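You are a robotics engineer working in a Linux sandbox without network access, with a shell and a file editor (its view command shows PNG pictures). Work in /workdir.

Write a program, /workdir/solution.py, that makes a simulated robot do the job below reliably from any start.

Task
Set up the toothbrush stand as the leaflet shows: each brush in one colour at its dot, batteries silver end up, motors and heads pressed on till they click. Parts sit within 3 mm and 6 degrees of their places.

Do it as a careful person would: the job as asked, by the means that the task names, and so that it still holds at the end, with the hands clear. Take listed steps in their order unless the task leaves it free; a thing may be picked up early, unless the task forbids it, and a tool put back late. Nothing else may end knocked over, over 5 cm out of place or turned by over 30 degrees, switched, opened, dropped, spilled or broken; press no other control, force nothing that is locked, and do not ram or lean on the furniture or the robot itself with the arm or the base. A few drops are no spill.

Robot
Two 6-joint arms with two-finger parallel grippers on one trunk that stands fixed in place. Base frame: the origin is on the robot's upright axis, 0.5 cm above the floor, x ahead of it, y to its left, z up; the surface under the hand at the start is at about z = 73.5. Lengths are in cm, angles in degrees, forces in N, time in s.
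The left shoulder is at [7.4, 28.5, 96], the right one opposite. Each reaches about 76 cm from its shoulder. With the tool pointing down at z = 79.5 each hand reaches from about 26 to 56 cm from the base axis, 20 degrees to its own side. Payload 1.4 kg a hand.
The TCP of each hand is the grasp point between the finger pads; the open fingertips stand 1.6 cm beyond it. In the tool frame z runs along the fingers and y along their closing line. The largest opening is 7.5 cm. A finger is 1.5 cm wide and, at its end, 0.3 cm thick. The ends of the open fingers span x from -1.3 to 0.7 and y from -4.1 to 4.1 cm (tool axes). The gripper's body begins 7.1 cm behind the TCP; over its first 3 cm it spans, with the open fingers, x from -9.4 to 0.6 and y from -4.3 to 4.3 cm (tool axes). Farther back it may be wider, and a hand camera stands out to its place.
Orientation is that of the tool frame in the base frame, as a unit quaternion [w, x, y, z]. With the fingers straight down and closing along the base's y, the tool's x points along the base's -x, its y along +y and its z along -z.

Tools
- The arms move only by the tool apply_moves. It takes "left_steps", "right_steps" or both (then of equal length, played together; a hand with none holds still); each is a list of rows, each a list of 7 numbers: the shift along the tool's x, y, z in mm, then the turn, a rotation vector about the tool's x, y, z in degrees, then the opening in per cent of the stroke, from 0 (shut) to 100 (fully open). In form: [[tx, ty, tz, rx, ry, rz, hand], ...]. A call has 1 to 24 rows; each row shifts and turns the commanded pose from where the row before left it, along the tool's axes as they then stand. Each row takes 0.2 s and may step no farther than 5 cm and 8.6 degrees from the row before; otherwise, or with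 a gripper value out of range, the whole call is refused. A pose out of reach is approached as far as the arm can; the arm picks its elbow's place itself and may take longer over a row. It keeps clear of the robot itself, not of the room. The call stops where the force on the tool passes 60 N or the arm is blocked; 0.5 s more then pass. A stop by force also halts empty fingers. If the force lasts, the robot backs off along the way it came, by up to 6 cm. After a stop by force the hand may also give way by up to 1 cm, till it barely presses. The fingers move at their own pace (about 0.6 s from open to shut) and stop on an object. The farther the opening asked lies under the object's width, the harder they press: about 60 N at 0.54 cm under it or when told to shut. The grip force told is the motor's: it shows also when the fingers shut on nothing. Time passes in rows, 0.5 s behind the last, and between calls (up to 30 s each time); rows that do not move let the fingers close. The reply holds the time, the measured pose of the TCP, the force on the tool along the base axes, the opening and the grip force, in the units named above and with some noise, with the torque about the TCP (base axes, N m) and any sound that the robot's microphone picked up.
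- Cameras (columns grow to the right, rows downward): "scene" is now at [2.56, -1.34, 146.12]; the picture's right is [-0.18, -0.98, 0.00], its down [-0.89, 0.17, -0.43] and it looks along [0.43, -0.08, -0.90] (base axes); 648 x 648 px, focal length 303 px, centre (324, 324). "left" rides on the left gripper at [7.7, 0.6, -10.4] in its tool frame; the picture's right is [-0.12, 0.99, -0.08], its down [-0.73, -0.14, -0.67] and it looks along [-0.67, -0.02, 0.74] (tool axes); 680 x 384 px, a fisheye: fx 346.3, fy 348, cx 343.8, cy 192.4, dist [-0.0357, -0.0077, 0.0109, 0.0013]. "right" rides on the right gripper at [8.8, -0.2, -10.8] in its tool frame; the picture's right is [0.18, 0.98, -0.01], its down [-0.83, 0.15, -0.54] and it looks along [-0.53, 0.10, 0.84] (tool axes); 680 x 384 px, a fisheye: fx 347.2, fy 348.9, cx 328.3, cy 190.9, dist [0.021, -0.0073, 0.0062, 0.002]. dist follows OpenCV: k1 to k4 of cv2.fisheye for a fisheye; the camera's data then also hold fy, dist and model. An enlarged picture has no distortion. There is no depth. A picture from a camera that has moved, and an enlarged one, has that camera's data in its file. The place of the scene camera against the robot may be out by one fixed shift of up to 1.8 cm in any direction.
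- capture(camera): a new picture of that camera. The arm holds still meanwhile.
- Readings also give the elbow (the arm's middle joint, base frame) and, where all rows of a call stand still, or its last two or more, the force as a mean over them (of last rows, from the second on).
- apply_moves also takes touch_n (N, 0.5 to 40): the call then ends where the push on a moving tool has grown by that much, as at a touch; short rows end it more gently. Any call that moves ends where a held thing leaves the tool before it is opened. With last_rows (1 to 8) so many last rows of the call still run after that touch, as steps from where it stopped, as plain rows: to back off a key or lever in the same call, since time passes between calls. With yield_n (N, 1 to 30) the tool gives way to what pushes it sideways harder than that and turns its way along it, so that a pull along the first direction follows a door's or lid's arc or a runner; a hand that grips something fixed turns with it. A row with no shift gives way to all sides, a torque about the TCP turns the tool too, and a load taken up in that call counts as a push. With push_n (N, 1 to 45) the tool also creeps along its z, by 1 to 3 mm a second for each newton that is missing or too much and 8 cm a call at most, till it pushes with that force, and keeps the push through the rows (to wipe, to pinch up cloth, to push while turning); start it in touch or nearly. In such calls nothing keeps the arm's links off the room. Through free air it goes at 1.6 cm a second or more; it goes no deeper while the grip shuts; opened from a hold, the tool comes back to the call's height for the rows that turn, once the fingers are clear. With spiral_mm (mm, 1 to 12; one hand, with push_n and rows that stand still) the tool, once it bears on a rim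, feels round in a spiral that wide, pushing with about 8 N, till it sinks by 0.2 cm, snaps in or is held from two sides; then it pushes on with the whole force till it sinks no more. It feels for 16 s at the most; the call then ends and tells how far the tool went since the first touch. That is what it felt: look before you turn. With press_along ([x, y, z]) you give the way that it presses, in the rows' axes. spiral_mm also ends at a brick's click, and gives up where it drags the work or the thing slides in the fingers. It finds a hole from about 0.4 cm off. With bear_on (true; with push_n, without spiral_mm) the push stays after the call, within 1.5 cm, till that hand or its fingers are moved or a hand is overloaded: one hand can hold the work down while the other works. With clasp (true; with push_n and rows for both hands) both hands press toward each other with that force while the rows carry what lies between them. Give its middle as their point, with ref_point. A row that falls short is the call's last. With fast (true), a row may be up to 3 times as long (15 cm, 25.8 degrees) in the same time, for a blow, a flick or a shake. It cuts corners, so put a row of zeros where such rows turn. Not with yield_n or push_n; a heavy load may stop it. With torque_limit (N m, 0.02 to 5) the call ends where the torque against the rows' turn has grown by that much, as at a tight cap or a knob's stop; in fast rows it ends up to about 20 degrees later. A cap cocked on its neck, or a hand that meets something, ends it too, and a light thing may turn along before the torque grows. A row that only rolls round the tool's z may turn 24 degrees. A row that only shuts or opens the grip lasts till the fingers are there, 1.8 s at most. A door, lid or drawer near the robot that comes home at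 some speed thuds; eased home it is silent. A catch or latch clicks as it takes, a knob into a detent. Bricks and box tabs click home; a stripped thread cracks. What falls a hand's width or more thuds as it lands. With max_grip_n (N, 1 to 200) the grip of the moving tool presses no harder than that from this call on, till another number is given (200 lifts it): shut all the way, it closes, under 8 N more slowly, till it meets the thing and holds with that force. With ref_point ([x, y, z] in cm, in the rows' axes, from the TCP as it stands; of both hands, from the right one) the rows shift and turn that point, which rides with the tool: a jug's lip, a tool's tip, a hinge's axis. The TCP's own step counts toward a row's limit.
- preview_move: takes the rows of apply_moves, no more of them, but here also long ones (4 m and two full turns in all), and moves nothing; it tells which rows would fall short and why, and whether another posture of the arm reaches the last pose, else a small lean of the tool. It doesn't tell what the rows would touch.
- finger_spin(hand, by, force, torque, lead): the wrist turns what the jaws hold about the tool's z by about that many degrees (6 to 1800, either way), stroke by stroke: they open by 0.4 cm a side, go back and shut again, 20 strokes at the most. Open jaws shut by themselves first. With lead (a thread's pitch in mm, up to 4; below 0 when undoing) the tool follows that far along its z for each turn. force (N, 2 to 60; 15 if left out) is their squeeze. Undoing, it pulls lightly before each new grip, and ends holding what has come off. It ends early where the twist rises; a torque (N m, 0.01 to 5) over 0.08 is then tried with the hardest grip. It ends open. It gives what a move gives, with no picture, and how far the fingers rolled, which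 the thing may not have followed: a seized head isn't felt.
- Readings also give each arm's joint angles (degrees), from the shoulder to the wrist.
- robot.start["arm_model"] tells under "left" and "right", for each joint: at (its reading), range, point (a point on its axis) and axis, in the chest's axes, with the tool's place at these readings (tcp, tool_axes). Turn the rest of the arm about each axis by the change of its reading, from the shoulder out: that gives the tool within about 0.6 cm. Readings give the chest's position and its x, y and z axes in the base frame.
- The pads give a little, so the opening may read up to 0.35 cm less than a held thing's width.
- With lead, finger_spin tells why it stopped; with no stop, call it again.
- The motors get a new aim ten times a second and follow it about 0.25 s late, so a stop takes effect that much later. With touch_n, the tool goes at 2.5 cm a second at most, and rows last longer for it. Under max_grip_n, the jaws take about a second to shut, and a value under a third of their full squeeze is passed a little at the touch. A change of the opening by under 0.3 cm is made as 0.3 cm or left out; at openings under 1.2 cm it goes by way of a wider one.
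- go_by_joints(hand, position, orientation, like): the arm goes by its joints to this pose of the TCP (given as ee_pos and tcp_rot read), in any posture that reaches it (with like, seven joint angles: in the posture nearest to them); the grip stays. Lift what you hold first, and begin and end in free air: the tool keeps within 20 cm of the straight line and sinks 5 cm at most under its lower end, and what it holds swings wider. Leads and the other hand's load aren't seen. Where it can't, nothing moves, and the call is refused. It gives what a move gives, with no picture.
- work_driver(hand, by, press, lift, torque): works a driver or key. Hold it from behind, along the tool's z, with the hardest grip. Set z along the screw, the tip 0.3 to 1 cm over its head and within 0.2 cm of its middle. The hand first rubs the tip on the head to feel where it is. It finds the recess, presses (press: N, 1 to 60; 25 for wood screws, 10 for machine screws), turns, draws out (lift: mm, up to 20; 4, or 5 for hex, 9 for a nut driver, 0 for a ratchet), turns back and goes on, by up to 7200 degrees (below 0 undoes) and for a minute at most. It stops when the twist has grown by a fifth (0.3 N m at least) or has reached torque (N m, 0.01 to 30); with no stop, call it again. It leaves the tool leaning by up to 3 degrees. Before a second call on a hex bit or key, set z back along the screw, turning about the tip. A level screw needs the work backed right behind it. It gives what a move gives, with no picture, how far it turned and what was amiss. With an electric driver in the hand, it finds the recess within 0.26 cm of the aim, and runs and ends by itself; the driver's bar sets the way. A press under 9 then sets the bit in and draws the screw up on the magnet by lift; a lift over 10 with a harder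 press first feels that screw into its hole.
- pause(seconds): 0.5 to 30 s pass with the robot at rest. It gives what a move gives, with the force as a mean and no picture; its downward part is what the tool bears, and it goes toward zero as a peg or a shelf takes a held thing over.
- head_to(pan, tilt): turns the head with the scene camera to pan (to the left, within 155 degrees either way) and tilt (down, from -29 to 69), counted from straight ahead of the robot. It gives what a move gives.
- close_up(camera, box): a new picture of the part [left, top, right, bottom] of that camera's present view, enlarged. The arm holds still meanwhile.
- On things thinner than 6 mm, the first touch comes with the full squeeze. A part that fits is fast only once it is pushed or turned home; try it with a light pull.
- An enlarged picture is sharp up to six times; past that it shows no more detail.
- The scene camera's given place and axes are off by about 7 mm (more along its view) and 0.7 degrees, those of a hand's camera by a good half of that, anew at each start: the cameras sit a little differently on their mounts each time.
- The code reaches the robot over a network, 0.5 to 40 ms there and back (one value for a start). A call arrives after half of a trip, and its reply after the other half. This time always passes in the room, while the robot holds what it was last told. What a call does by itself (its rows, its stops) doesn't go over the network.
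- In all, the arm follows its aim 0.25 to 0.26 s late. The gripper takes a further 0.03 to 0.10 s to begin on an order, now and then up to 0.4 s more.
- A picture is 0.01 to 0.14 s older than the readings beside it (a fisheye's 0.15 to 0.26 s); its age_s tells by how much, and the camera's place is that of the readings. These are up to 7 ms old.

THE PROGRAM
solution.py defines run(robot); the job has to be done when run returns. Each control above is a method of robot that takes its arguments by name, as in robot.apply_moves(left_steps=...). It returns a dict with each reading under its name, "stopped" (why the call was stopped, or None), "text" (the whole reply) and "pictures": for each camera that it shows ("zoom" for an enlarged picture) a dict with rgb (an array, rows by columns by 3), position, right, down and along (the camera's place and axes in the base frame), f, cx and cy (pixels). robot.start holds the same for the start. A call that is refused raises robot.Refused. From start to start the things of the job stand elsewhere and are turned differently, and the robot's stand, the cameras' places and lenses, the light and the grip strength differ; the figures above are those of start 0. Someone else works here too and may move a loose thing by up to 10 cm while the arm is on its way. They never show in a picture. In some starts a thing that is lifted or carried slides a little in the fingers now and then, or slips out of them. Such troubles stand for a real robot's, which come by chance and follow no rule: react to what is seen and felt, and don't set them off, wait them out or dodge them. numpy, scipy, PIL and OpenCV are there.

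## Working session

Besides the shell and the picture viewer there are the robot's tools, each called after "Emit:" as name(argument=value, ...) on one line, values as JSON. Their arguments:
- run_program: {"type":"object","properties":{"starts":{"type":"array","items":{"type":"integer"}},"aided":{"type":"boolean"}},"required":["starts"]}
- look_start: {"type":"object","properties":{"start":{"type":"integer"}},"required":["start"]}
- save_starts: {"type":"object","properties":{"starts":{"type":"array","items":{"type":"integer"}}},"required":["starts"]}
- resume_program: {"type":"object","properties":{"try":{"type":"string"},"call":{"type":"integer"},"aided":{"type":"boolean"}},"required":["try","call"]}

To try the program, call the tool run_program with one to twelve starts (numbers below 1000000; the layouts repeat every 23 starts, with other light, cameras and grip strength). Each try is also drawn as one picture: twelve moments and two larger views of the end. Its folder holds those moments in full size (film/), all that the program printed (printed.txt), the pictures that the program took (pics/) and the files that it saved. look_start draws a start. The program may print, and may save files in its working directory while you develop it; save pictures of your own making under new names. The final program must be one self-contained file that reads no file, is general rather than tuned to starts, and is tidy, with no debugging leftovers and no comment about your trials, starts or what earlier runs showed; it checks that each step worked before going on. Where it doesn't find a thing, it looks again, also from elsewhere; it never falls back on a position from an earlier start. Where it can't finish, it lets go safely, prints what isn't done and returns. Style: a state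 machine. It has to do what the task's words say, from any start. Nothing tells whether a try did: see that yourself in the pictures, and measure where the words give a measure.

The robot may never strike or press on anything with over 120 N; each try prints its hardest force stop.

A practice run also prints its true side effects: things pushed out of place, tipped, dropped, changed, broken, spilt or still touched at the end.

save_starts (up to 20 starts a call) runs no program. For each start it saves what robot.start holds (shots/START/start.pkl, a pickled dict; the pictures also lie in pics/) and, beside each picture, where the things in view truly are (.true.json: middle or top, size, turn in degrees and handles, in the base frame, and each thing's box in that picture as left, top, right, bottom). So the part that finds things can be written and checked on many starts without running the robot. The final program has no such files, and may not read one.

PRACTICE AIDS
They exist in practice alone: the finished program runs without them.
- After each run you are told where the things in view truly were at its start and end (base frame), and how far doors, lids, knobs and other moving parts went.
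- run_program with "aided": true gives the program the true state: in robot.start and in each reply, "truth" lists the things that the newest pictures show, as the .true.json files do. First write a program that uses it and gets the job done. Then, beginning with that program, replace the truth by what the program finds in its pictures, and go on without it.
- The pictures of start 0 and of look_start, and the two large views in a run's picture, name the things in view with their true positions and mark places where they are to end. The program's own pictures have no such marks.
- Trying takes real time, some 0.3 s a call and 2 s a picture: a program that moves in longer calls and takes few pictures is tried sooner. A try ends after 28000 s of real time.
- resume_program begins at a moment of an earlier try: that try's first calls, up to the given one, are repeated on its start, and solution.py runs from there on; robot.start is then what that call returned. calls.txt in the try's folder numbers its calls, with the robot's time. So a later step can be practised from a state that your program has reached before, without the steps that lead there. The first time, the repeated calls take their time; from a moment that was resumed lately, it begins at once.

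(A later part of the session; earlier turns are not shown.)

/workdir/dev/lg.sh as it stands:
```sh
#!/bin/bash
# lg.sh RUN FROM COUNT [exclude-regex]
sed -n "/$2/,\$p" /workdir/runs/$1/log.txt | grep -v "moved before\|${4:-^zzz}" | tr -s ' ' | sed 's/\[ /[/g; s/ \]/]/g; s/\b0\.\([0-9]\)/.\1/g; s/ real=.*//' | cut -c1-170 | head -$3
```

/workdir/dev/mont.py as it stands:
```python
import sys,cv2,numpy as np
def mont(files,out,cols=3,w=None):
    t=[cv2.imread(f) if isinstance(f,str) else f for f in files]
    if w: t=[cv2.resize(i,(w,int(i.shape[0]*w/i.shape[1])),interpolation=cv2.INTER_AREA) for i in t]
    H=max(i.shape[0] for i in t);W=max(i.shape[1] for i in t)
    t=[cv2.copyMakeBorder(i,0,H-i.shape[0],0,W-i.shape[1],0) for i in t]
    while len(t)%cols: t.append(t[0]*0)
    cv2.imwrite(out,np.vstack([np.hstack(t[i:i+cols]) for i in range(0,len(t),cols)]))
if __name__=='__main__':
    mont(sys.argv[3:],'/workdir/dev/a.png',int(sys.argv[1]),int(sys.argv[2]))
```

```bash
cd /workdir && python3 dev/raw.py 2 700 034_start81:792,795,803,816 && cp dev/a.png dev/b.png && python3 dev/mont.py 2 700 runs/034_start81/ov/792.jpg runs/034_start81/ov/795.jpg runs/034_start81/ov/803.jpg runs/034_start81/ov/816.jpg; cat src/c_parts.py | sed -n 1,193p | cut -c1-170; cat src/i_track.py | sed -n 1,80p
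```

```text
# ------------------------------------------------------------------- parts

COLOURS = ("blue", "red", "green")
SOCKET_X = (-4.74, 0.987, 6.714)
BEAKER_X, TUBE_X, ROW_Y, DOT_Y, PLATE_TOP = -11.475, 12.146, 0.217, -3.278, 1.6
RINGS = [(x, 1.422, 1.975, 4.19) for x in SOCKET_X] + [(BEAKER_X, 2.518, 3.09, 2.765), (TUBE_X, 1.58, 2.074, 2.98)]
HOLDER_TOP = 0.8
TABLE = 73.5    # about where the table is; the stand tells it exactly


def corners(length, width, height):
    return np.array(list(itertools.product((-length / 2, length / 2), (-width / 2, width / 2), (0, height))))


def stand_shapes(colours):
    rings = [Lathe([(outer, PLATE_TOP, "white"), (outer, top, "white"), (inner, top, "white"),
                    (inner, PLATE_TOP, "white")], frame(p=[x, ROW_Y, 0])) for x, inner, outer, top in RINGS]
    dots = [Lathe([(0.8, 0, c), (0, 0, c)], frame(p=[x, DOT_Y, PLATE_TOP + 0.08])) for x, c in zip(SOCKET_X, colours)]
    top = [(sx * (14.555 + d), sy * (4.463 + d), PLATE_TOP - h) for sx in (-1, 1) for sy in (-1, 1)
           for d, h in ((0.02, 0.001), (0.15, 0.04), (0.25, 0.13))]
    return rings + dots + [Hull(top, "white")]


class Stand(Body):
    """The stand: x runs from the beaker's ring to the tube's, and the dots lie toward -y."""

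    def __init__(self, colours, pose, scale):
        super().__init__(stand_shapes(colours), pose, scale)
        self.colours = colours

    @property
    def pitch(self):
        """The step from one socket to the next."""
        return self.scale * (SOCKET_X[1] - SOCKET_X[0]) * self.pose[:3, 0]


def handle_shapes(c):
    return [Lathe([(0, 0, c), (1.25, 0, c), (1.36, 0.15, c), (1.36, 6.192, c), (1.07, 6.192, c), (1.07, 7.078, c),
                   (0.987, 7.2, c), (0.85, 7.2, c), (0.77, 3.2, c), (0, 3.2, c)])]


def battery_shapes(c):
    return [Lathe([(0, 0, c), (0.68, 0, c), (0.724, 0.04, c), (0.724, 3.623, "silver"), (0.71, 4.917, "silver"),
                   (0.678, 4.957, "steel"), (0.28, 4.957, "silver"), (0.28, 5.02, "silver"), (0.254, 5.05, "steel"),
                   (0, 5.05, "steel")])]


def motor_shapes(c):
    return [Lathe([(0, 2.2, c), (1.15, 2.2, c), (1.22, 0, c), (1.34, 0, c), (1.36, 2.62, "white"), (1.36, 3.37, c),
                   (1.31, 4.1, c), (1.19, 4.75, c), (0.906, 5.585, c), (0.24, 5.585, "steel"), (0.24, 7.08, "steel"),
                   (0.16, 7.2, "steel"), (0, 7.2, "steel")])]


def head_shapes(c):
    return [Lathe([(0, 0, c), (0.728, 0, c), (0.712, 1.79, c), (0.356, 3.38, c), (0.327, 5.15, c)]),
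            Lathe([(0, -0.3, "white"), (0.655, -0.3, "white"), (0.655, 0.3, "white"), (0.585, 0.3, "white"),
                   (0.585, 0.99, "white"), (0, 0.99, "white")], frame(about(0, 90 * DEG), [0, 0, 5.7]))]


def tube_shapes(c):
    rings = ((1.63, 1.585, 3.27), (1.87, 1.255, 6), (2.12, 0.67, 9), (2.33, 0.07, 11.6))
    return [Hull(np.vstack([oval(*ring, 24) for ring in rings]), c, creases=True),
            Lathe([(0, 0, "white"), (1.39, 0, "white"), (1.51, 0.15, "white"), (1.505, 2.11, c), (1.57, 2.11, c),
                   (1.6, 2.77, "white"), (1.598, 3.27, c), (1.3, 3.37, c)])]


def beaker_shapes(c):
    return [Lathe([(0, 0, c), (2.3, 0, c), (2.845, 8.5, c), (2.78, 8.6, c), (2.5, 8.6, c), (2.0, 0.4, c), (0, 0.4, c)])]


@dataclass(eq=False)
class Kind:
    """One sort of part, at the size that goes with a 30 cm stand; heights count from its foot."""
    name: str
    shapes: object
    tiers: tuple        # (from, to, radius) of the cylinders that enclose it
    patch: float        # the height of the middle of its own colour
    grips: tuple        # where it may be held: (height, width, cost, bearings of the hand or None for any)
    squeeze: float
    seat: float         # the height of its foot over the stand's underside, once it is home
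    entry: float        # how far it travels from the mouth of its place until it is home
    period: int = 0     # the turn after which it looks the same again, or 0 if it is round
    drop: float = 0.0   # how far short of home the fingers have to let it go
    tight: float = 0.0  # how far short of home it stays until it is pressed and clicks
    pressing: tuple = ()    # where it is better held for that, if it has to be taken anew

    @property
    def length(self):
        return self.tiers[-1][1]

    @property
    def radius(self):
        return self.tiers[0][2]


HANDLE = Kind("handle", handle_shapes, ((0, 6.2, 1.35), (6.2, 7.2, 1.07)), 3.5,
              ((5.0, 2.7, 0, None),), 30, 1.6, 2.6)
BATTERY = Kind("battery", battery_shapes, ((0, 5.05, 0.71),), 1.8,
               ((4.2, 1.44, 0, None),), 25, 4.95, 3.85, drop=1.35)
MOTOR = Kind("motor", motor_shapes, ((0, 4.6, 1.35), (4.6, 5.6, 1.15), (5.6, 7.2, 0.3)), 2.7,
             ((2.6, 2.7, 0, None),), 60, 7.79, 1.01, tight=0.2, pressing=((6.35, 0.48, 0, None),))
HEAD = Kind("head", head_shapes, ((0, 2.6, 0.72), (2.6, 5.0, 0.5), (5.0, 6.36, 0.85)), 2.0,
            ((5.7, 1.31, 0, (0, 180)), (5.7, 1.31, 0.5, (90, 270)), (1.4, 1.43, 4, None)), 60, 13.4, 1.6,
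            period=360, tight=1.2)
TUBE = Kind("tube", tube_shapes, ((0, 2.1, 1.5), (2.1, 7.0, 1.95), (7.0, 11.6, 2.3)), 6.8,
            ((9.2, 1.6, 0, (0, 180)), (7.5, 4.2, 2.5, (90, 270)), (3.4, 3.25, 4, None)), 12, 1.6, 1.4, period=180)
BEAKER = Kind("beaker", beaker_shapes, ((0, 4.3, 2.55), (4.3, 8.6, 2.85)), 4.5,
              ((7.6, 5.69, 0, None),), 25, 1.6, 1.2)
STEPS = ((HANDLE,), (BATTERY,), (MOTOR,), (HEAD,), (TUBE, BEAKER))
KINDS_OF = {**{c: (HANDLE, MOTOR, HEAD) for c in COLOURS}, "black": (BATTERY,), "teal": (TUBE,), "yellow": (BEAKER,)}


class Part(Body):
    """A part of the set. Its state is "missing", "loose", "held", "placed" (at its place) or "home"."""

    def __init__(self, kind, colour, pose=None, scale=1.0):
        super().__init__(kind.shapes(colour), pose, scale)
        self.kind, self.colour, self.state = kind, colour, "missing"
        self.socket, self.clicked = None, False
        self.sought = self.legs = self.presses = 0
        self.failures = []      # the tool's poses at the tries that went wrong

    def __str__(self):
        return self.kind.name if self.colour not in COLOURS else f"{self.colour} {self.kind.name}"

    @property
    def axis(self):
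        return self.pose[:3, 2]

    @property
    def middle(self):
        return self.point(self.kind.length / 2 * UP)

    @property
    def upright(self):
        return self.axis[2] > 0.9

    def swung(self, angle, height=None):
        """Its pose when turned on the table about a spot on its axis, or else the one where it is held."""
        pivot = self.point((height or self.kind.grips[0][0]) * UP)
        return frame(about(2, angle), pivot) @ frame(p=-pivot) @ self.pose

    def lost(self):
        """Notes that the part isn't where it was thought to be, and returns that trouble."""
        self.state, self.socket, self.clicked, self.sought = "missing", None, False, 0
        return Trouble(f"the {self} isn't where it was")

    def skin(self):
        """Points all over the part, in its own axes."""
        return self.scale * np.vstack([oval(r, r, h, 6 if r < 1 else 10) for low, high, r in self.kind.tiers
                                       for h in np.linspace(low, high, 2 + int((high - low) / 3))])


def finger_shapes(opening):
    tip = [(0.53, 0, 1.6), (0.53, 0.28, 1.6), (-0.7, 0, 1.6), (-0.7, 0.28, 1.6)]
    kink = [(0.5, 0, -0.92), (0.5, 0.73, -0.92), (-2.45, -0.03, -0.92), (-2.45, 0.44, -0.92)]
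    root = [(0.65, 0.3, -5.4), (0.65, 2.43, -5.4), (-6.5, 0.53, -3.6), (-6.5, 1.2, -3.6), (-6.5, 0.3, -5.4)]
    return [Hull([(x, side * (opening / 2 + t), z) for x, t, z in piece], "robot")
            for side in (1, -1) for piece in (tip + kink, kink + root)]


def palm_shapes(opening):
    half = opening / 2 + 3.6
    outline = ((1.2, -5.0), (1.2, -10), (-9.5, -10), (-9.5, -3.3))
    return [Hull([(x, y, z) for x, z in outline for y in (-half, half)], "robot")]


def rod(a, b, r):
    length = norm(b - a)
    return Lathe([(0, -r, "robot"), (r, -r, "robot"), (r, length + r, "robot"), (0, length + r, "robot")],
                 frame(turn_onto(UP, b - a), a))


SHELF = frame(p=[2, 0, 79.5]), (28, 86, 5.7)    # the plate that carries the arms: its underside and size
TRUNK = [Body([Hull(corners(*SHELF[1]), "robot")], SHELF[0]), Body([rod(85 * UP, 135 * UP, 3.5)], np.eye(4))]


def hand_balls(opening):
    """Balls (x, y, z, radius) in the tool's axes that fill the fingers, the gripper and its camera."""
    balls = []
    for z, back, front_t, back_t, count in ((1.45, -0.75, 0.3, 0.3, 3), (0.6, -1.4, 0.46, 0.36, 3),
                                            (-0.3, -2.0, 0.62, 0.42, 4), (-1.3, -3.0, 0.9, 0.6, 5),
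                                            (-2.4, -4.7, 1.3, 0.9, 5), (-3.7, -6.5, 1.8, 1.3, 5),
                                            (-5.7, -9.4, 2.5, 3.3, 6)):
        for s in np.linspace(0, 1, count):
            r = (front_t + s * (back_t - front_t)) / 2
            x = (0.58 - front_t / 2) * (1 - s) + (back + back_t / 2) * s
            balls += [(x, side * (opening / 2 + r), z, r) for side in (1, -1)]
    balls += [(x, y, -8.6, 1.9) for x in (-0.9, -4.4, -7.9) for y in (-3.2, 0, 3.2)]
    balls += [(-4.4, 0, -12, 3.3), (-4.4, 0, -16.6, 3.5), (1, 0, -13, 1.2), (3.5, 0, -13, 1.2), (6, 0, -13, 1.2)]
    return np.array(balls)


# ------------------------------------------------ following parts close up

def trust(view, point):
    """The information that a view gives on a point. Along the line of sight there is only the apparent size to go by."""
    line = point - view.eye
    return np.linalg.inv(view.error ** 2 * np.eye(3) + 0.02 ** 2 * np.outer(line, line))


def best_fit(views, part, others, poses, information, reach, keep=2, prior=None):
    """Fits the part from the most likely of some poses, and leaves it at the best fit. Returns its share of edges."""
    def promise(view):
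        k = max(1, round(0.35 * reach / view.pixel_size(part.middle)))
        return best_shift([Outline(view, part, others, 2.0 * k, 0.8 * k)], k, k)[1]

    scores, fits = [], []
    for part.pose in poses:
        scores.append(sum(map(promise, views)) if len(poses) > keep else 0)
    for i in np.argsort(scores)[-keep:]:
        part.pose = poses[i]
        fit = Fit().loosen(part, information(part), prior)
        for view in map(copy.copy, views):
            fit.loosen(view, block_diag(trust(view, part.middle), 1e9 * np.eye(3))).watch([view], [part], others)
        fits.append((fit.solve(narrowing(views[0], part.middle, reach)).share(part), part.pose))
    share, part.pose = max(fits, key=lambda found: found[0])
    return share


def aimed(view, part, others, reach, level):
    """The part's pose, shifted by up to reach (cm) so that its outline falls on edges of the picture."""
    pixels = reach / view.pixel_size(part.middle)
    k = math.ceil(pixels / 24)
    shift = best_shift([Outline(view, part, others, 4 + k, 0.8 * k)], pixels, k)[0]
    return slid(part, view.eye, view.rays(view.project(part.middle) + shift), level)


def track_loose(view, part, others, reach=2.4):
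    """Fits a part that rests on the table to a view, within reach (cm) of where it was. Tells whether it is there."""
    def patch():
        return Patch(view, part.colour, part.point(part.kind.patch * UP), 2.1 * part.kind.length)

    def fitted(pose, doubt):
        part.pose = pose
        poses = [pose, aimed(view, part, others, reach, 10 * reach ** 2)]
        patch().lay(part, round(5 * reach))
        share = best_fit([view], part, others, [*poses, part.pose], lambda p: resting(p, 0.5, 0.25), 0.35, 3)
        if part.kind.period and reach > 1:
            turns = frame(about(2, np.arange(0, part.kind.period, 10) * DEG - part.kind.period * DEG / 2))
            share = best_fit([view], part, others, part.pose @ turns, lambda p: resting(p, 0.5, 0.25), 0.3, 6)
        return share - doubt, part.pose

    before, end_for_end = part.pose, part.swung(math.pi, part.kind.patch)
    fits = [fitted(before, 0)]
    if fits[0][0] < 0.88 and reach > 1 and not part.upright:
        fits.append(fitted(end_for_end, 0.1))
        log('ends', fits[0][0], fits[1][0] + 0.1)  #DBG
    share, found = max(fits, key=lambda fit: fit[0])
    part.pose = found
    overlap = patch().lay(part, 2)
    part.pose = found  #DBG
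    log('loose', part, overlap, share, difference(part.pose, before) / np.repeat([1, DEG], 3)); show([view], [part], others)  #DBG
    part.pose = found if share > (0.45 if overlap > 0.3 else 0.72) else before
    return part.pose is found


def pivoting(part, point, information):
    """The leeway of a part's pose, given that of its point."""
    A = np.eye(6)
    A[:3, 3:] = np.cross(np.eye(3), point - part.pose[:3, 3]).T
    return A.T @ information @ A


def track_held(views, pinch, others):
    """Finds how the part sits in the fingers of the hand that took the first view. Tells whether it is there."""
    arm, tool = views[0].arm, views[0].tool
    part, point, expected = arm.held, apply(tool, pinch), tool @ arm.hold

    def give(p):
        return pivoting(p, point, leeway([0.25, 0.1, 0.25], [1.5, 3, 1], tool[:3, :3]))
```

View /workdir/dev/a.png

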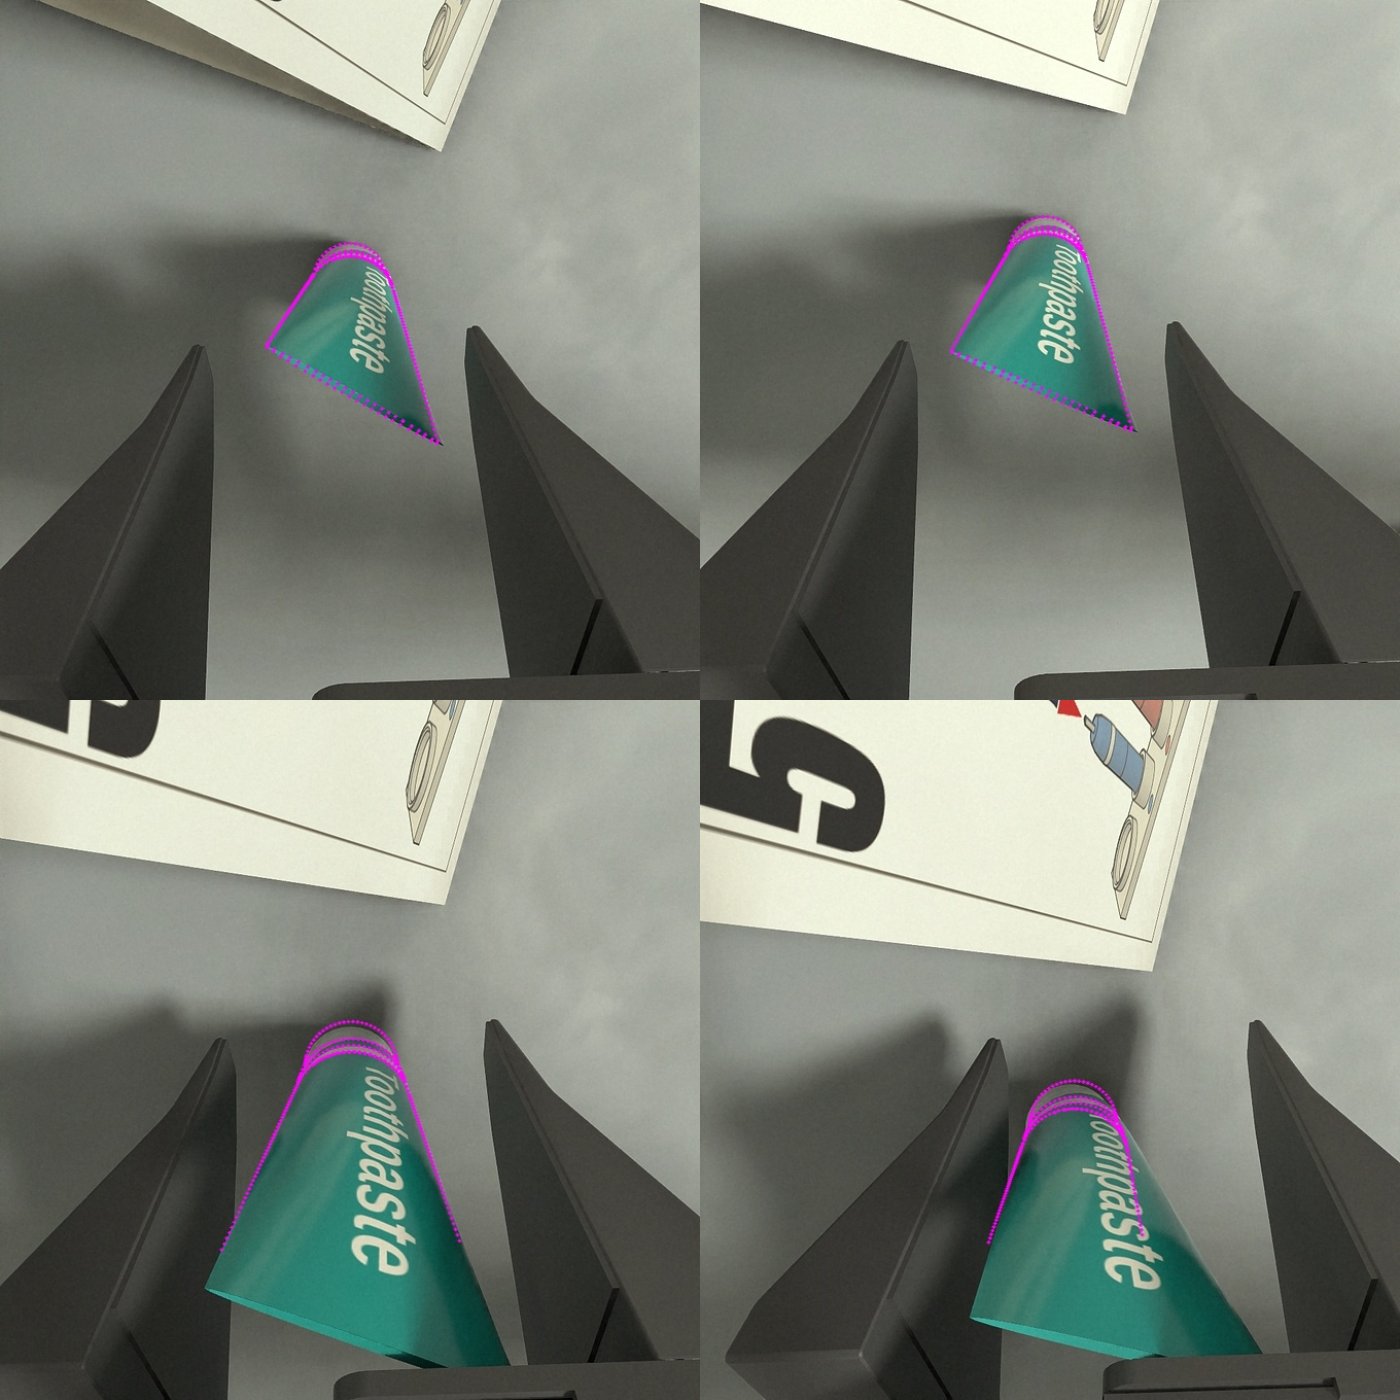

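```bash
cd /workdir && cat src/h_plan.py
```

```text
# ---------------------------------------------------------------- planning

PINCHES = ((-0.4, 0.3, 0), (-0.3, 0.7, 0.15), (-0.1, 1.1, 0.5), (0, 1.35, 2))   # tool x and z of a grip point, its cost
HOVER = 5.0
REGRASP_COST = 3.5
LONGEST_LEVER = 12.0    # with a longer one the wrist is too soft to press, and the part is taken anew


class World:
    """All that is known to be on the table."""

    def __init__(self, stand, walls):
        self.stand, self.stand_lost, self.walls, self.leaflet, self.holder = stand, False, walls, [], []
        self.parts = [Part(kind, colour) for colour, kinds in KINDS_OF.items() for kind in kinds
                      for _ in range(3 if kind is BATTERY else 1)]
        self.marks = []     # points where the table has been seen to bear something

    @property
    def table(self):
        return self.stand.pose[2, 3]

    def standing(self, but=None):
        """The parts whose places are known, and that no hand holds."""
        return [p for p in self.parts if p.state not in ("missing", "held") and p is not but]

    def column(self, socket):
        """The parts that have been put on one socket, from the bottom up."""
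        return sorted((p for p in self.parts if p.socket == socket and p.state in ("placed", "home")),
                      key=lambda p: p.kind.seat)

    def sockets_for(self, part):
        if part.kind is BATTERY:
            return [i for i in range(3) if [p.kind for p in self.column(i)] == [HANDLE]]
        if part.colour not in COLOURS:
            return [3 if part.kind is BEAKER else 4]
        socket = self.stand.colours.index(part.colour)
        below = [p for p in self.column(socket) if p.state == "home"]
        return [socket] if len(below) == (HANDLE, BATTERY, MOTOR, HEAD).index(part.kind) else []

    def home(self, part, socket):
        """The part's pose once it is home."""
        foot = self.stand.point([RINGS[socket][0], ROW_Y, part.kind.seat])
        for below in self.column(socket):
            if below.kind is not BATTERY and below is not part:
                foot = below.point((part.kind.seat - below.kind.seat) * UP)
        return frame(self.stand.pose[:3, :3], foot)

    def off_home(self, part):
        """How far a part is shifted and turned from home, leaving out any spin that doesn't show."""
        home = self.home(part, part.socket)
        tilt = turn_onto(home[:3, 2], part.axis)
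        spin, period = bearing(home[:3, :3].T @ tilt.T @ part.pose[:3, 0]), part.kind.period * DEG
        return np.r_[(part.pose - home)[:3, 3], rotvec(tilt)[:2], period and (spin + period / 2) % period - period / 2]

    def doubt_clicks(self):
        """Something has come unclipped, so each brush has to be pressed together again."""
        for top in (p for socket in range(3) for p in self.column(socket)[-1:] if p.kind.tight):
            top.state, top.clicked, top.presses = "placed", False, 1

    def move_stand(self, pose):
        """Takes the stand, with all that is on it, to have been pushed to about that pose."""
        before = self.stand.pose
        self.stand.pose, self.stand_lost = frame(about(2, bearing(pose[:3, 0])), [*pose[:2, 3], self.table]), False
        for part in self.standing():
            if part.state != "loose":
                part.pose = self.stand.pose @ inv(before) @ part.pose

    def refind_stand(self, view):
        """If a view shows the stand, takes it to be there."""
        merit, found = find_stand(view)
        log('refind', merit, found and found.pose[:3, 3])  #DBG
        if merit > 10:
            found.pose[:3, 3], found.scale = view.on_level(view.project(found.pose[:3, 3]), self.table), self.stand.scale
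            Fit().loosen(found, leeway([2, 2, 1e-3], [1e-3, 1e-3, 4])).watch([view], [found]).solve(WIDE_STAGES)
            self.move_stand(found.pose)

    def space(self, other=None, but=None):
        stand, space = self.stand, Space(self.table, self.walls, other)
        space.box(stand.pose, stand.scale * np.array([30, 9.5, PLATE_TOP]))
        for x, _, outer, top in RINGS:
            space.cylinder(frame(p=stand.point([x, ROW_Y, 0])), stand.scale * outer, stand.scale * top)
        for part in self.standing(but):
            space.part(part)
        for spot in self.holder:
            space.cylinder(frame(p=[*spot[:2], self.table]), 4, 2.2)
        for sheet in self.leaflet:
            width = sheet.scale + 1.5 - self.walls.daring
            space.box(sheet.pose @ frame(p=[8, 0, 0]), (16, width, LEAFLET_SLANT * sheet.scale + 1))
        return space

    def spots(self, part):
        """Places on the table with room to set the part down, spread over the middle."""
        grid = np.array(list(itertools.product(range(24, 62, 2), range(-42, 43, 2))), float)
        inside = (np.c_[grid, np.ones(len(grid))] @ ConvexHull(self.marks).equations.T).max(1) < -1
        points = np.c_[grid, np.full(len(grid), self.table + 1)]
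        room = self.space(but=part).distances(points, np.full(len(grid), 7.0)) + 7
        for spot in self.holder:
            room = np.minimum(room, np.linalg.norm(grid - spot[:2], axis=1) - 9)
        chosen = []
        for i in np.argsort(np.abs(grid[:, 1]) / 12 - room):
            if inside[i] and room[i] > 3 + part.kind.radius and all(norm(grid[i] - c) > 7 for c in chosen):
                chosen.append(grid[i])
        return [np.r_[c, self.table] for c in chosen[:20]]


@dataclass
class Grasps:
    """Ways to hold a part. Those of one group are the same hold, since the part looks the same from them."""
    tool: np.ndarray    # the tool's poses in the part's axes
    pinch: np.ndarray   # the grip points in the tool's axes
    width: np.ndarray
    cost: np.ndarray
    group: np.ndarray

    @classmethod
    def every(cls, part, grips):
        kind, rows, groups = part.kind, [], {}
        for (height, width, cost, spins), (x, z, price), angle in itertools.product(grips, PINCHES, range(-135, 136, 5)):
            if width < 1 and (z < 1 or abs(angle) > 45):    # on a shaft the fingertips have to stay above the shoulder
                continue
            if z > 1.2 and (part.upright or kind.radius > 1):   # the very tips are for thin parts that lie flat
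                continue
            centre = part.scale * np.array([0, -0.35 if kind is HEAD and spins == (0, 180) else 0, height])
            spins = np.array(spins or range(0, 360, 10))
            for spin, tool in zip(spins, frame(leaning(spins * DEG, angle * DEG), centre) @ frame(p=[-x, 0, -z])):
                group = groups.setdefault((height, z, angle, spin % kind.period if kind.period else 0), len(groups))
                rows.append((tool, (x, 0, z), part.scale * width, cost + price + abs(angle - 8) / 30, group))
        return cls(*map(np.array, zip(*rows)))

    @classmethod
    def like(cls, part, hold, pinch, width):
        turns = frame(about(2, np.arange(0, 360, part.kind.period or 5) * DEG))
        n = len(turns)
        return cls(turns @ inv(hold), np.tile(pinch, (n, 1)), np.full(n, width), np.zeros(n), np.zeros(n, int))

    def rate(self, arm, space, pose, lift, fine=False):
        """What it costs an arm to hold the part at a pose, and to rise from there, for each grasp."""
        T = pose @ self.tool
        q, room = arm.kin.inverse(T)
        high, room_above = arm.kin.inverse(raised(T, lift))
        room = np.minimum(room, room_above + 2 * DEG)
        ok = np.flatnonzero((room > 3 * DEG) & (np.abs(T[:, 2, 1]) < 0.4) & (np.abs(q[:, 0]) < 125 * DEG) & (T[:, 2, 2] < 0.1))
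        elbow = q[:, 2].copy()
        if fine:
            elbow[ok] = arm.joints_for(shifted(T[ok], 1.5 * UP))[:, 2]
        costs, stretch = np.full(len(T), np.inf), (34 if fine else 24) * DEG / np.maximum(elbow - arm.kin.bend, 4 * DEG)
        for width in np.unique(self.width[ok]):
            i = ok[self.width[ok] == width]
            solids, floor = space.clearances(arm, q[i], min(width + 1.0, FULL_OPENING))
            if fine:
                solids = np.minimum(solids, space.clearances(arm, q[i], width - 0.2)[0])
            near = T[i, 0, 3] < 42      # to the robot's shelf and the other hand
            if near.any():
                solids[near] = np.minimum(solids[near], space.clearances(arm, high[i[near]], min(width + 2.0, FULL_OPENING))[0])
            cost = (0.5 / np.maximum(solids, 0.05) + 0.12 / np.maximum(floor, 0.02) + (7 * DEG / room[i]) ** 2
                    + 0.6 * q[i, 4] ** 2 + 0.08 * q[i, 5] ** 2 + stretch[i] ** 3
                    + 2.5 * space.hides(apply(pose, 2.5 * UP), (T[i] @ arm.mount)[:, :3, 3]))
            costs[i] = np.where((solids > 0.1) & (floor > 0.08), cost, np.inf)
        return costs

    def best(self, costs):
        """For each grasp the least cost in its group."""
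        least = np.full(self.group.max() + 1, np.inf)
        np.minimum.at(least, self.group, costs)
        return least[self.group]


@dataclass
class Transfer:
    """One arm takes a part and sets it down: at its place on the stand if socket is given, else on the table."""
    cost: float
    part: Part
    arm: Arm
    grasp: np.ndarray       # the tool in the part's axes, when it takes the part
    pinch: np.ndarray
    width: float
    goal: np.ndarray        # the part's pose when it is set down
    socket: object
    skew: float             # how far the fingers swing a lying part round as they shut
    pecks: int = 0          # how often it has met the rim
    unsure: object = None   # the level direction in which its place was seen least well

    @property
    def start(self):
        """The tool's pose when it takes the part."""
        return self.part.swung(self.skew) @ self.grasp

    @property
    def span(self):
        """The least opening that fits around the part then."""
        return (self.width + 2.5 * abs(math.sin(self.skew))) / math.cos(self.skew)


class Planner:
    """Finds the cheapest next leg for one part. If a hand holds the part, last is the leg that is under way."""

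    def __init__(self, world, part, arms, last):
        self.world, self.part, self.skew = world, part, 0.0
        self.spaces = {arm: world.space(but=part) for arm in arms}
        for arm, space in self.spaces.items():
            space.arm(arm.other, arm.other.rest)
        self.first = self.every = Grasps.every(part, part.state == "placed" and part.kind.pressing or part.kind.grips)
        if part.state == "held":
            self.first = Grasps.like(part, last.arm.hold, last.pinch, last.width)
            self.takes = {last.arm: self.first.cost}
        else:
            for self.skew in np.radians((0,) if part.upright else (0, 20, -20, 35, -35)):
                self.takes = {arm: self.rate(self.first, arm, part.swung(self.skew), HOVER, part.state == "placed")
                              + self.first.cost for arm in arms}
                if np.isfinite(list(self.takes.values())).any():
                    break
            if last:
                turned = np.linalg.norm((part.pose @ self.first.tool - last.arm.pose)[:, :3, :3], axis=(1, 2))
                self.takes[last.arm] -= 0.8 * np.exp(-(turned / 0.3) ** 2)

    def rate(self, grasps, arm, pose, lift, fine=False):
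        costs = grasps.rate(arm, self.spaces[arm], pose, lift, fine)
        if fine and self.part.kind.tight:
            costs += 12 * np.minimum(wrist_lever(arm, pose @ grasps.tool, pose[:3, 3]) / LONGEST_LEVER, 1) ** 6
        for failed in self.part.failures:
            for weight, sizes in ((2, [0.7, 0.7, 0.7, 12]), (1, [9, 9, 9, 2.5])):     # turned alike, or at the same spot
                costs += weight * np.exp(-np.linalg.norm((pose @ grasps.tool - failed) / sizes, axis=(1, 2)) ** 2)
        return costs

    def transfer(self, cost, arm, i, goal, socket):
        first, part = self.first, self.part
        return Transfer(cost, part, arm, first.tool[i], first.pinch[i], first.width[i], goal, socket, self.skew)

    def legs(self, pose, socket, lift, then=0.0):
        """For each arm that can, its best way to set the part down at a pose, if what follows costs that much."""
        first, found = self.first, []
        for arm, take in self.takes.items():
            if np.isfinite(take.min() + then):
                put = self.rate(first, arm, pose, lift, socket is not None)
                costs = take + first.best(put) + then
                i = costs.argmin()
                j = np.where(first.group == first.group[i], put, np.inf).argmin()
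                found.append(self.transfer(costs[i], arm, i, pose @ first.tool[j] @ inv(first.tool[i]), socket))
        return [leg for leg in found if np.isfinite(leg.cost)]

    def rests(self, may_lie):
        """Poses in which the part can be left on the table, the upright ones first."""
        part, spots, period = self.part, self.world.spots(self.part), self.part.kind.period or 1
        poses = [frame(about(2, a * DEG), spot) for spot in spots for a in range(0, period, 45)]
        flat = lying(part, part.scale * part.kind.radius * UP, 0)
        if part.state == "loose" and not part.upright and part.kind.period:     # it stays on the face that it lies on
            flat = shifted(part.pose, part.scale * part.kind.radius * UP - part.point(part.kind.patch * UP))
        return poses + [frame(about(2, a * DEG), spot) @ flat for spot in spots * may_lie for a in range(0, 360, 30)]

    def amend(self):
        """The best hold on a part that is at its place, to turn it right or press it on."""
        part = self.part
        return cheapest(self.transfer(take.min(), arm, take.argmin(), part.pose, part.socket) for arm, take in self.takes.items())

    def homeward(self):
        """The leg that takes the part home or, if that is cheaper, to where it can be taken anew."""
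        world, part, every = self.world, self.part, self.every
        homes = {s: shifted(world.home(part, s), part.scale * part.kind.drop * UP) for s in world.sockets_for(part)}
        lift = part.kind.entry - part.kind.drop + 2.5
        found = [leg for socket, pose in homes.items() for leg in self.legs(pose, socket, lift)]
        detour = REGRASP_COST / min(part.kind.radius, 1)    # slim parts tip over more easily
        least = min(take.min() for take in self.takes.values())
        if homes and min([leg.cost for leg in found] + [np.inf]) > least + detour + 2:
            onward = {arm: every.cost + every.best(np.min([self.rate(every, arm, pose, lift, True) for pose in homes.values()], 0))
                      for arm in self.spaces}     # what it costs to get the part home from each hold
            for pose in self.rests(not part.upright) if np.isfinite(list(onward.values())).any() else ():
                rates = {arm: self.rate(every, arm, pose, HOVER) for arm in onward}
                then = detour + min((rates[arm] + onward[arm]).min() for arm in onward)
                onward = {arm: np.minimum(onward[arm], every.cost + every.best(rates[arm]) + then) for arm in onward}
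                if least + then < min([leg.cost for leg in found] + [np.inf]):
                    found += self.legs(pose, None, HOVER, then)
        return cheapest(found)

    def aside(self, shun=None):
        """The leg that leaves the part on the table, well away from the point to be shunned; upright if it can."""
        for may_lie in (False, True):
            poses = [pose for pose in self.rests(may_lie) if shun is None or norm(pose[:3, 3] - shun) > 16]
            leg = cheapest([leg for pose in poses for leg in self.legs(pose, None, HOVER)])
            if leg:
                return leg
        return None


def wrist_lever(arm, T, point):
    """The lever about the wrist of an upright force at a point, with the tool at T."""
    return np.linalg.norm((arm.kin.chain(arm.kin.inverse(T)[0])[2] - point)[..., :2], axis=-1)


def cheapest(legs):
    return min((leg for leg in legs if np.isfinite(leg.cost)), key=lambda leg: leg.cost, default=None)
```

```bash
cd /workdir && for r in 036_start1001 036_start1003 036_start1007 036_start1004; do echo "#### $r"; dev/lg.sh $r 'leg.*tube' 60 'creep|tight route|== |watch' | cut -c1-120 | head -42; done
```

```text
#### 036_start1001
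[839] leg tube left cost 6.42 g -5.00 .70 skew .00 4 [40.35 10.21 74.89]
[839] == APPROACH tube t=1252
[839] tight route 2 2 [3.45 .49] [17, 10]
[845] loose tube .84 .90 [-.22 -.11 .18 .27 -.45 22.74]
[845] == CHOOSE tube t=1268
[845] leg tube left cost 5.66 g -5.00 .70 skew .00 4 [40.35 10.21 74.89]
[845] == APPROACH tube t=1268
[848] loose tube .87 .83 [-.11 -.46 -.19 -.76 .24 -.45]
[848] == GRASP tube t=1272
[851] poise 2 [3, 4] [-.07 .02] 1.41 fold 43.24
[852] dipped [.4 .12 1.34] 2.87 [.19 .06 -.04]
[853] dipped [.34 -.2 1.11] 3.75 [.67 -.57 .65]
[854] dipped [.28 -.71 1.06] 4.77 [.27 -.01 .4]
[855] dipped [.14 -1.53 .96] 5.14 [.85 -.7 1.37]
[856] loose tube .95 .86 [.26 .12 -.47 .32 -.01 34.04]
[856] grasp miss [-1.56 -1.02 1.11] gap 6.36
[864] poise 7 [3, 4] [.06 -.76] 1.84 fold 41.36
[865] dipped [.58 -.73 1.74] 3.31 [.24 .13 .15]
[866] dipped [.56 -1.31 1.6] 4.86 [.44 -.07 .3]
[867] dipped [.31 -2.52 1.42] 5.63 [1.08 -.66 1.75]
[868] dipped [.41 -3.85 1.49] 5.81 [1.48 -1.35 1.66]
[869] loose tube .67 .49 [.3 .04 -.1 .04 -.03 -9.94]
[869] grasp miss [-3.65 -2.08 .23] gap 6.36
[877] poise 7 [3, 4] [.46 -3.83] 2.20 fold 39.40
[878] dipped [.98 -4.11 2.06] 3.49 [.49 .31 .41]
[879] dipped [-.05 -4.85 -.96] 2.06 [3.82 .11 -.1]
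[880] dipped [-.03 -4.78 -.76] -1.81 [-.33 0. .12]
[881] dipped [.19 -4.67 .05] -1.58 [-1.13 .31 -.03]
[882] loose tube .07 .24 [.28 -1.23 -.11 .01 -.02 -2.27]
[882] TROUBLE the tube isn't where it was
[882] == RECOVER tube t=1314
[885] == CHOOSE tube t=1319
[885] == SEARCH tube t=1319
[889] creep 7.50 [-.04 -.02 .07 -.03 -.12 0.] [-.46 1.51 .33 -.28 -1.13 .71]
[895] census tube .55 [54.97 38.54 74.87] False True
[895] == CHOOSE tube t=1340
[895] leg tube left cost 10.87 g -55.00 1.10 skew .00 4 [40.35 10.21 74.89]
[895] == APPROACH tube t=1340
[898] loose tube .39 1.00 [.12 .18 .28 16.5 -38.53 -.57]
[898] == CHOOSE tube t=1345
[898] leg tube left cost 18.97 g -50.00 1.10 skew .00 None [36. -10. 73.33]
[898] == APPROACH tube t=1345
#### 036_start1003
[882] leg tube left cost 5.86 g 5.00 .70 skew .00 4 [39.09 4.55 76.22]
[882] == APPROACH tube t=1232
[882] tight route 2 2 [3.45 .94] [17, 10]
[887] loose tube .81 .84 [.33 .06 -.01 .57 -.4 -6.56]
[887] == GRASP tube t=1243
[893] poise 5 [3, 4] [-.05 .06] 1.31 fold 41.15
[894] dipped [.3 -0. 1.16] 2.84 [.24 -.09 .25]
[895] dipped [.26 .03 1.08] 4.20 [.11 -.03 .06]
[896] dipped [.18 .07 1.01] 4.85 [.72 -1.16 1.13]
[897] dipped [.14 .09 .96] 5.69 [.44 -.74 .69]
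[898] loose tube 1.01 .99 [-.15 -.18 -.04 -.44 .07 -.28]
[898] grasp miss [.05 -.38 1.] gap 6.33
[900] poise 2 [3, 4] [-.03 .09] 1.17 fold 39.15
[901] dipped [.38 .02 1.19] 2.81 [.1 -.01 .09]
[902] dipped [.33 .03 1.1] 4.11 [.21 -.18 .21]
[903] dipped [.25 .06 1.01] 4.97 [.54 -.8 .77]
[904] dipped [.17 .11 .97] 5.47 [.79 -1.38 1.33]
[905] loose tube 1.00 .98 [.02 -.04 -0. -.28 -.2 .13]
[905] grasp miss [.06 -.2 .97] gap 6.33
[906] poise 1 [3, 4] [-.07 .06] 1.11 fold 36.76
[907] dipped [.29 -.06 1.2] 2.76 [.08 -.13 .28]
[908] dipped [.23 .01 1.1] 3.90 [.39 -.5 .51]
[909] dipped [.18 .04 1.05] 5.02 [.28 -.4 .41]
[910] loose tube .99 .99 [.01 -.04 .08 -.16 -.11 -.93]
[910] grasp miss [.12 -.16 .97] gap 6.33
[913] poise 3 [3, 4] [-0. .1] 1.25 fold 35.08
[914] dipped [.32 .04 1.17] 2.98 [.03 .38 -.04]
[915] dipped [.22 .17 1.] 4.34 [.13 .18 .02]
[916] dipped [.19 .21 .93] 5.48 [.14 -.08 .09]
[917] dipped [.14 .23 .85] 6.22 [.44 -.64 .59]
[918] loose tube .95 .98 [.04 .06 -.02 -.11 -.15 -.3]
[918] grasp miss [-.02 -.17 .88] gap 6.33
[918] TROUBLE the fingers don't get around the tube
[918] == RECOVER tube t=1282
[921] == CHOOSE tube t=1287
[921] leg tube left cost 7.65 g -5.00 .30 skew .00 4 [39.09 4.55 76.22]
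[921] == APPROACH tube t=1287
[924] loose tube .87 .85 [.04 .09 .08 -.15 .19 2.16]
[924] == GRASP tube t=1293
[933] poise 7 [3, 4] [-0. -.15] 1.65 fold 32.75
[934] dipped [.39 -.52 1.44] 3.26 [.57 -.29 .34]
[935] dipped [.26 -.93 1.34] 4.58 [.51 -.32 .17]
#### 036_start1007
[826] leg tube right cost 6.26 g 30.00 1.10 skew .00 4 [33. -10.42 75.47]
[826] == APPROACH tube t=1166
[831] loose tube .35 .90 [-.32 .18 .15 .01 -.14 .17]
[831] == GRASP tube t=1183
[833] poise 1 [3, 4] [.07 .06] .56 fold 113.89
[834] dipped [.01 .02 -.11] .78 [1.45 .04 0.]
[835] loose tube .26 .97 [-.87 .57 .17 .25 -.16 .7]
[835] grasp miss [.76 .08 -.75] gap 4.76
[838] poise 3 [3, 4] [.03 -.07] -.49 fold 114.02
[839] dipped [0. -.05 .02] -1.33 [-1.22 -.11 .11]
[840] loose tube .26 .93 [-.13 .04 .14 .14 -.1 .01]
[840] grasp miss [.09 0. -.18] gap 4.76
[841] poise 1 [3, 4] [-0. -.01] -.23 fold 113.96
[843] closed .80 1.56 29.70
[843] TROUBLE the fingers didn't get the tube
[843] == RECOVER tube t=1197
[847] == CHOOSE tube t=1203
[847] leg tube right cost 7.44 g -10.00 1.10 skew .00 4 [33. -10.42 75.47]
[847] == APPROACH tube t=1203
[850] loose tube .81 .86 [1.13 -.79 -.41 -1.06 -.07 1.63]
[850] == CHOOSE tube t=1209
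[850] leg tube right cost 6.95 g -20.00 1.10 skew .00 4 [33. -10.42 75.47]
[850] == APPROACH tube t=1209
[853] loose tube .64 .74 [.15 -.08 -.35 -.09 .24 .26]
[853] == GRASP tube t=1219
[856] poise 2 [3, 4] [.11 .02] .48 fold 80.71
[857] dipped [.09 .15 .15] 1.57 [.63 .11 -.12]
[858] loose tube .32 .24 [.24 -1.03 -.05 -.16 .09 6.42]
[858] TROUBLE the tube isn't where it was
[858] == RECOVER tube t=1226
[861] == CHOOSE tube t=1231
[861] == SEARCH tube t=1231
[864] creep 7.50 [-.01 -.04 .23 -.32 0. -0.] [.32 -1.5 .42 -.71 .7 -.72]
[869] census tube .60 [21.85 -11.14 75.17] False True
[869] == CHOOSE tube t=1242
[869] leg beaker left cost 2.09 g 35.00 .30 skew .00 3 [37.43 12.16 75.47]
[869] == APPROACH beaker t=1242
[874] loose beaker .97 .82 [-.06 .24 .1 -.3 -.33 .18]
[874] == GRASP beaker t=1254
[879] poise 4 [3, 4] [.06 .03] 2.13 fold 43.15
[880] dipped [.11 -.03 .4] 1.56 [1.72 .07 -.14]
[881] dipped [-.07 .1 -.44] 1.18 [.79 .11 -.08]
#### 036_start1004
[845] leg tube right cost 2.15 g 40.00 .30 skew .00 4 [43.21 -10.65 74.59]
[845] == APPROACH tube t=1177
[850] loose tube .42 .98 [-.22 .32 .16 -.07 -.01 -.31]
[850] == GRASP tube t=1187
[853] poise 2 [3, 4] [-.09 -.08] .57 fold 131.28
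[854] dipped [-.17 -.03 -.16] .94 [1.37 -.02 .09]
[855] loose tube .72 .89 [.41 -.09 -.05 -.11 -.48 .74]
[855] grasp miss [-.4 .29 .17] gap 4.68
[856] poise 1 [3, 4] [-.11 -0.] .09 fold 131.22
[857] loose tube .77 .93 [.12 -.08 -0. -.18 -.29 -.52]
[857] grasp miss [-.04 .06 .16] gap 4.68
[858] poise 1 [3, 4] [.03 -.04] .24 fold 131.27
[860] closed 1.16 1.48 9.80
[861] == CARRY tube t=1200
[865] stand right 245 273 [.03 -.25 -.07 .11 .43 -.36] 
[868] stand left 541 658 [.03 .15 .44 .2 .65 -.34] 
[868] watch 2 1.00 .86 24.00
[869] stand right 250 259 [.01 0. -.01 -.01 -.04 .03] 
[870] stand left 1144 1487 [.15 -.13 -.05 .27 -.14 .04] 
[870] held tube [.75 .76] [.07 -.25 .03 .39 .99 -1.85]
[870] == ALIGN tube t=1214
[873] poise 2 [3, 4] [.02 -.03] .61 fold 93.56
[874] stand right 287 308 [-.06 .05 -.03 .03 .05 .22] 
[875] stand left 1114 1541 [-.23 -.14 -.12 -.19 -.34 .58] 
[875] held tube [.81 .79] [-.06 .04 .01 -.9 -.01 -.83]
[875] poised [-.13 .09] .62 tilt [-.72 -.22]
[879] poise 4 [3, 4] [.03 0.] .63 fold 93.53
[880] stand right 305 322 [-0. -.05 0. -.17 .04 -.17] 
[881] stand left 1119 1526 [-.05 -.07 .01 .01 -.01 .22] 
[881] held tube [.79 .76] [.04 .05 -0. -.51 -.09 -.49]
[881] poised [-.01 -.08] .56 tilt [-.89 .05]
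[883] poise 2 [3, 4] [.01 -.04] .57 fold 93.56
[884] stand right 291 312 [-.01 .01 .01 -.05 0. .01] 
[885] stand left 1108 1509 [-.02 -.02 0. 0. -0. .08] 
[885] held tube [.77 .75] [-.01 .04 .02 -.14 -.24 .19]
[885] poised [-.04 -.03] .56 tilt [-.75 -.2]
[885] == INSERT tube t=1229
[886] dipped [-.15 -.06 .12] 1.14 [1.73 -.08 -.29]
[887] stand right 344 382 [.02 -.03 0. .05 0. -.03] 
[888] stand left 892 1370 [-.01 .01 .01 -.03 .03 -.01] 
[888] held tube [.87] [-.07 -.11 -.01 .67 -.29 -.14]
[888] seen at [-.02 -.05 -.53] True
```

```bash
cd /workdir && python3 dev/mont.py 3 520 runs/036_start1007/ov/{831,835,840,850,853,858}.jpg; cat dev/t81.py; cat dev/t70.py
```

```text
exec(open('/workdir/dev/lib.py').read())
for spec in sys.argv[1:]:
    run,n=spec.split(':'); job=restore(glob.glob('/workdir/runs/'+run)[0]+'/ck/ck_%s.pkl'%n)
    t=time.time(); job.choose(); leg=job.leg; arm=leg.arm
    sp=Space(0); sp.solids=[]; sp.box(frame(p=[2,0,79.05]),(29,87.1,6.6))
    for h in (0,1.5,3,5,7):
        q=arm.joints_for(raised(leg.start,h)); c,r=arm.balls(q[None],leg.span+1.5); print('%.2f'%sp.distances(c[0],r).min(),end=' ')
    print(leg.start[:3,3],leg.start[:3,2],apply(leg.grasp,leg.pinch),time.time()-t)
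exec(open('/workdir/dev/lib.py').read())
quiet()
job=restore(glob.glob('/workdir/runs/'+sys.argv[1])[0]+'/ck/ck_%s.pkl'%sys.argv[2]); w=job.world
part=[p for p in w.parts if sys.argv[3] in str(p) and p.state!='home'][0]
print(part,part.state,part.middle,bearing(part.pose[:3,0])/DEG,part.upright,w.walls,w.daring)
pl=Planner(w,part,job.arms,job.leg); g=pl.first
for arm in job.arms:
    t=pl.takes[arm]; print(arm.side,np.isfinite(t).sum(),t.min())
    T=part.pose@g.tool; q,room=arm.kin.inverse(T); high,ra=arm.kin.inverse(raised(T,HOVER))
    ok=np.flatnonzero((np.minimum(room,ra+2*DEG)>3*DEG)&(np.abs(T[:,2,1])<.4)&(np.abs(q[:,0])<125*DEG)&(T[:,2,2]<.1))
    print(' reach ok',len(ok),(room>3*DEG).sum())
    if len(ok):
        sp=pl.spaces[arm]; s=np.array([sp.clearances(arm,q[i][None],g.width[i]+1)[0][0] for i in ok]); h=np.array([sp.clearances(arm,high[i][None],g.width[i]+2)[0][0] for i in ok])
        for j in np.argsort(-np.minimum(s,h))[:6]:
            i=ok[j]; print('  ',round(s[j],2),round(h[j],2),g.width[i].round(1),g.pinch[i],q[i]/DEG,T[i,:3,0],T[i,:3,2])
```

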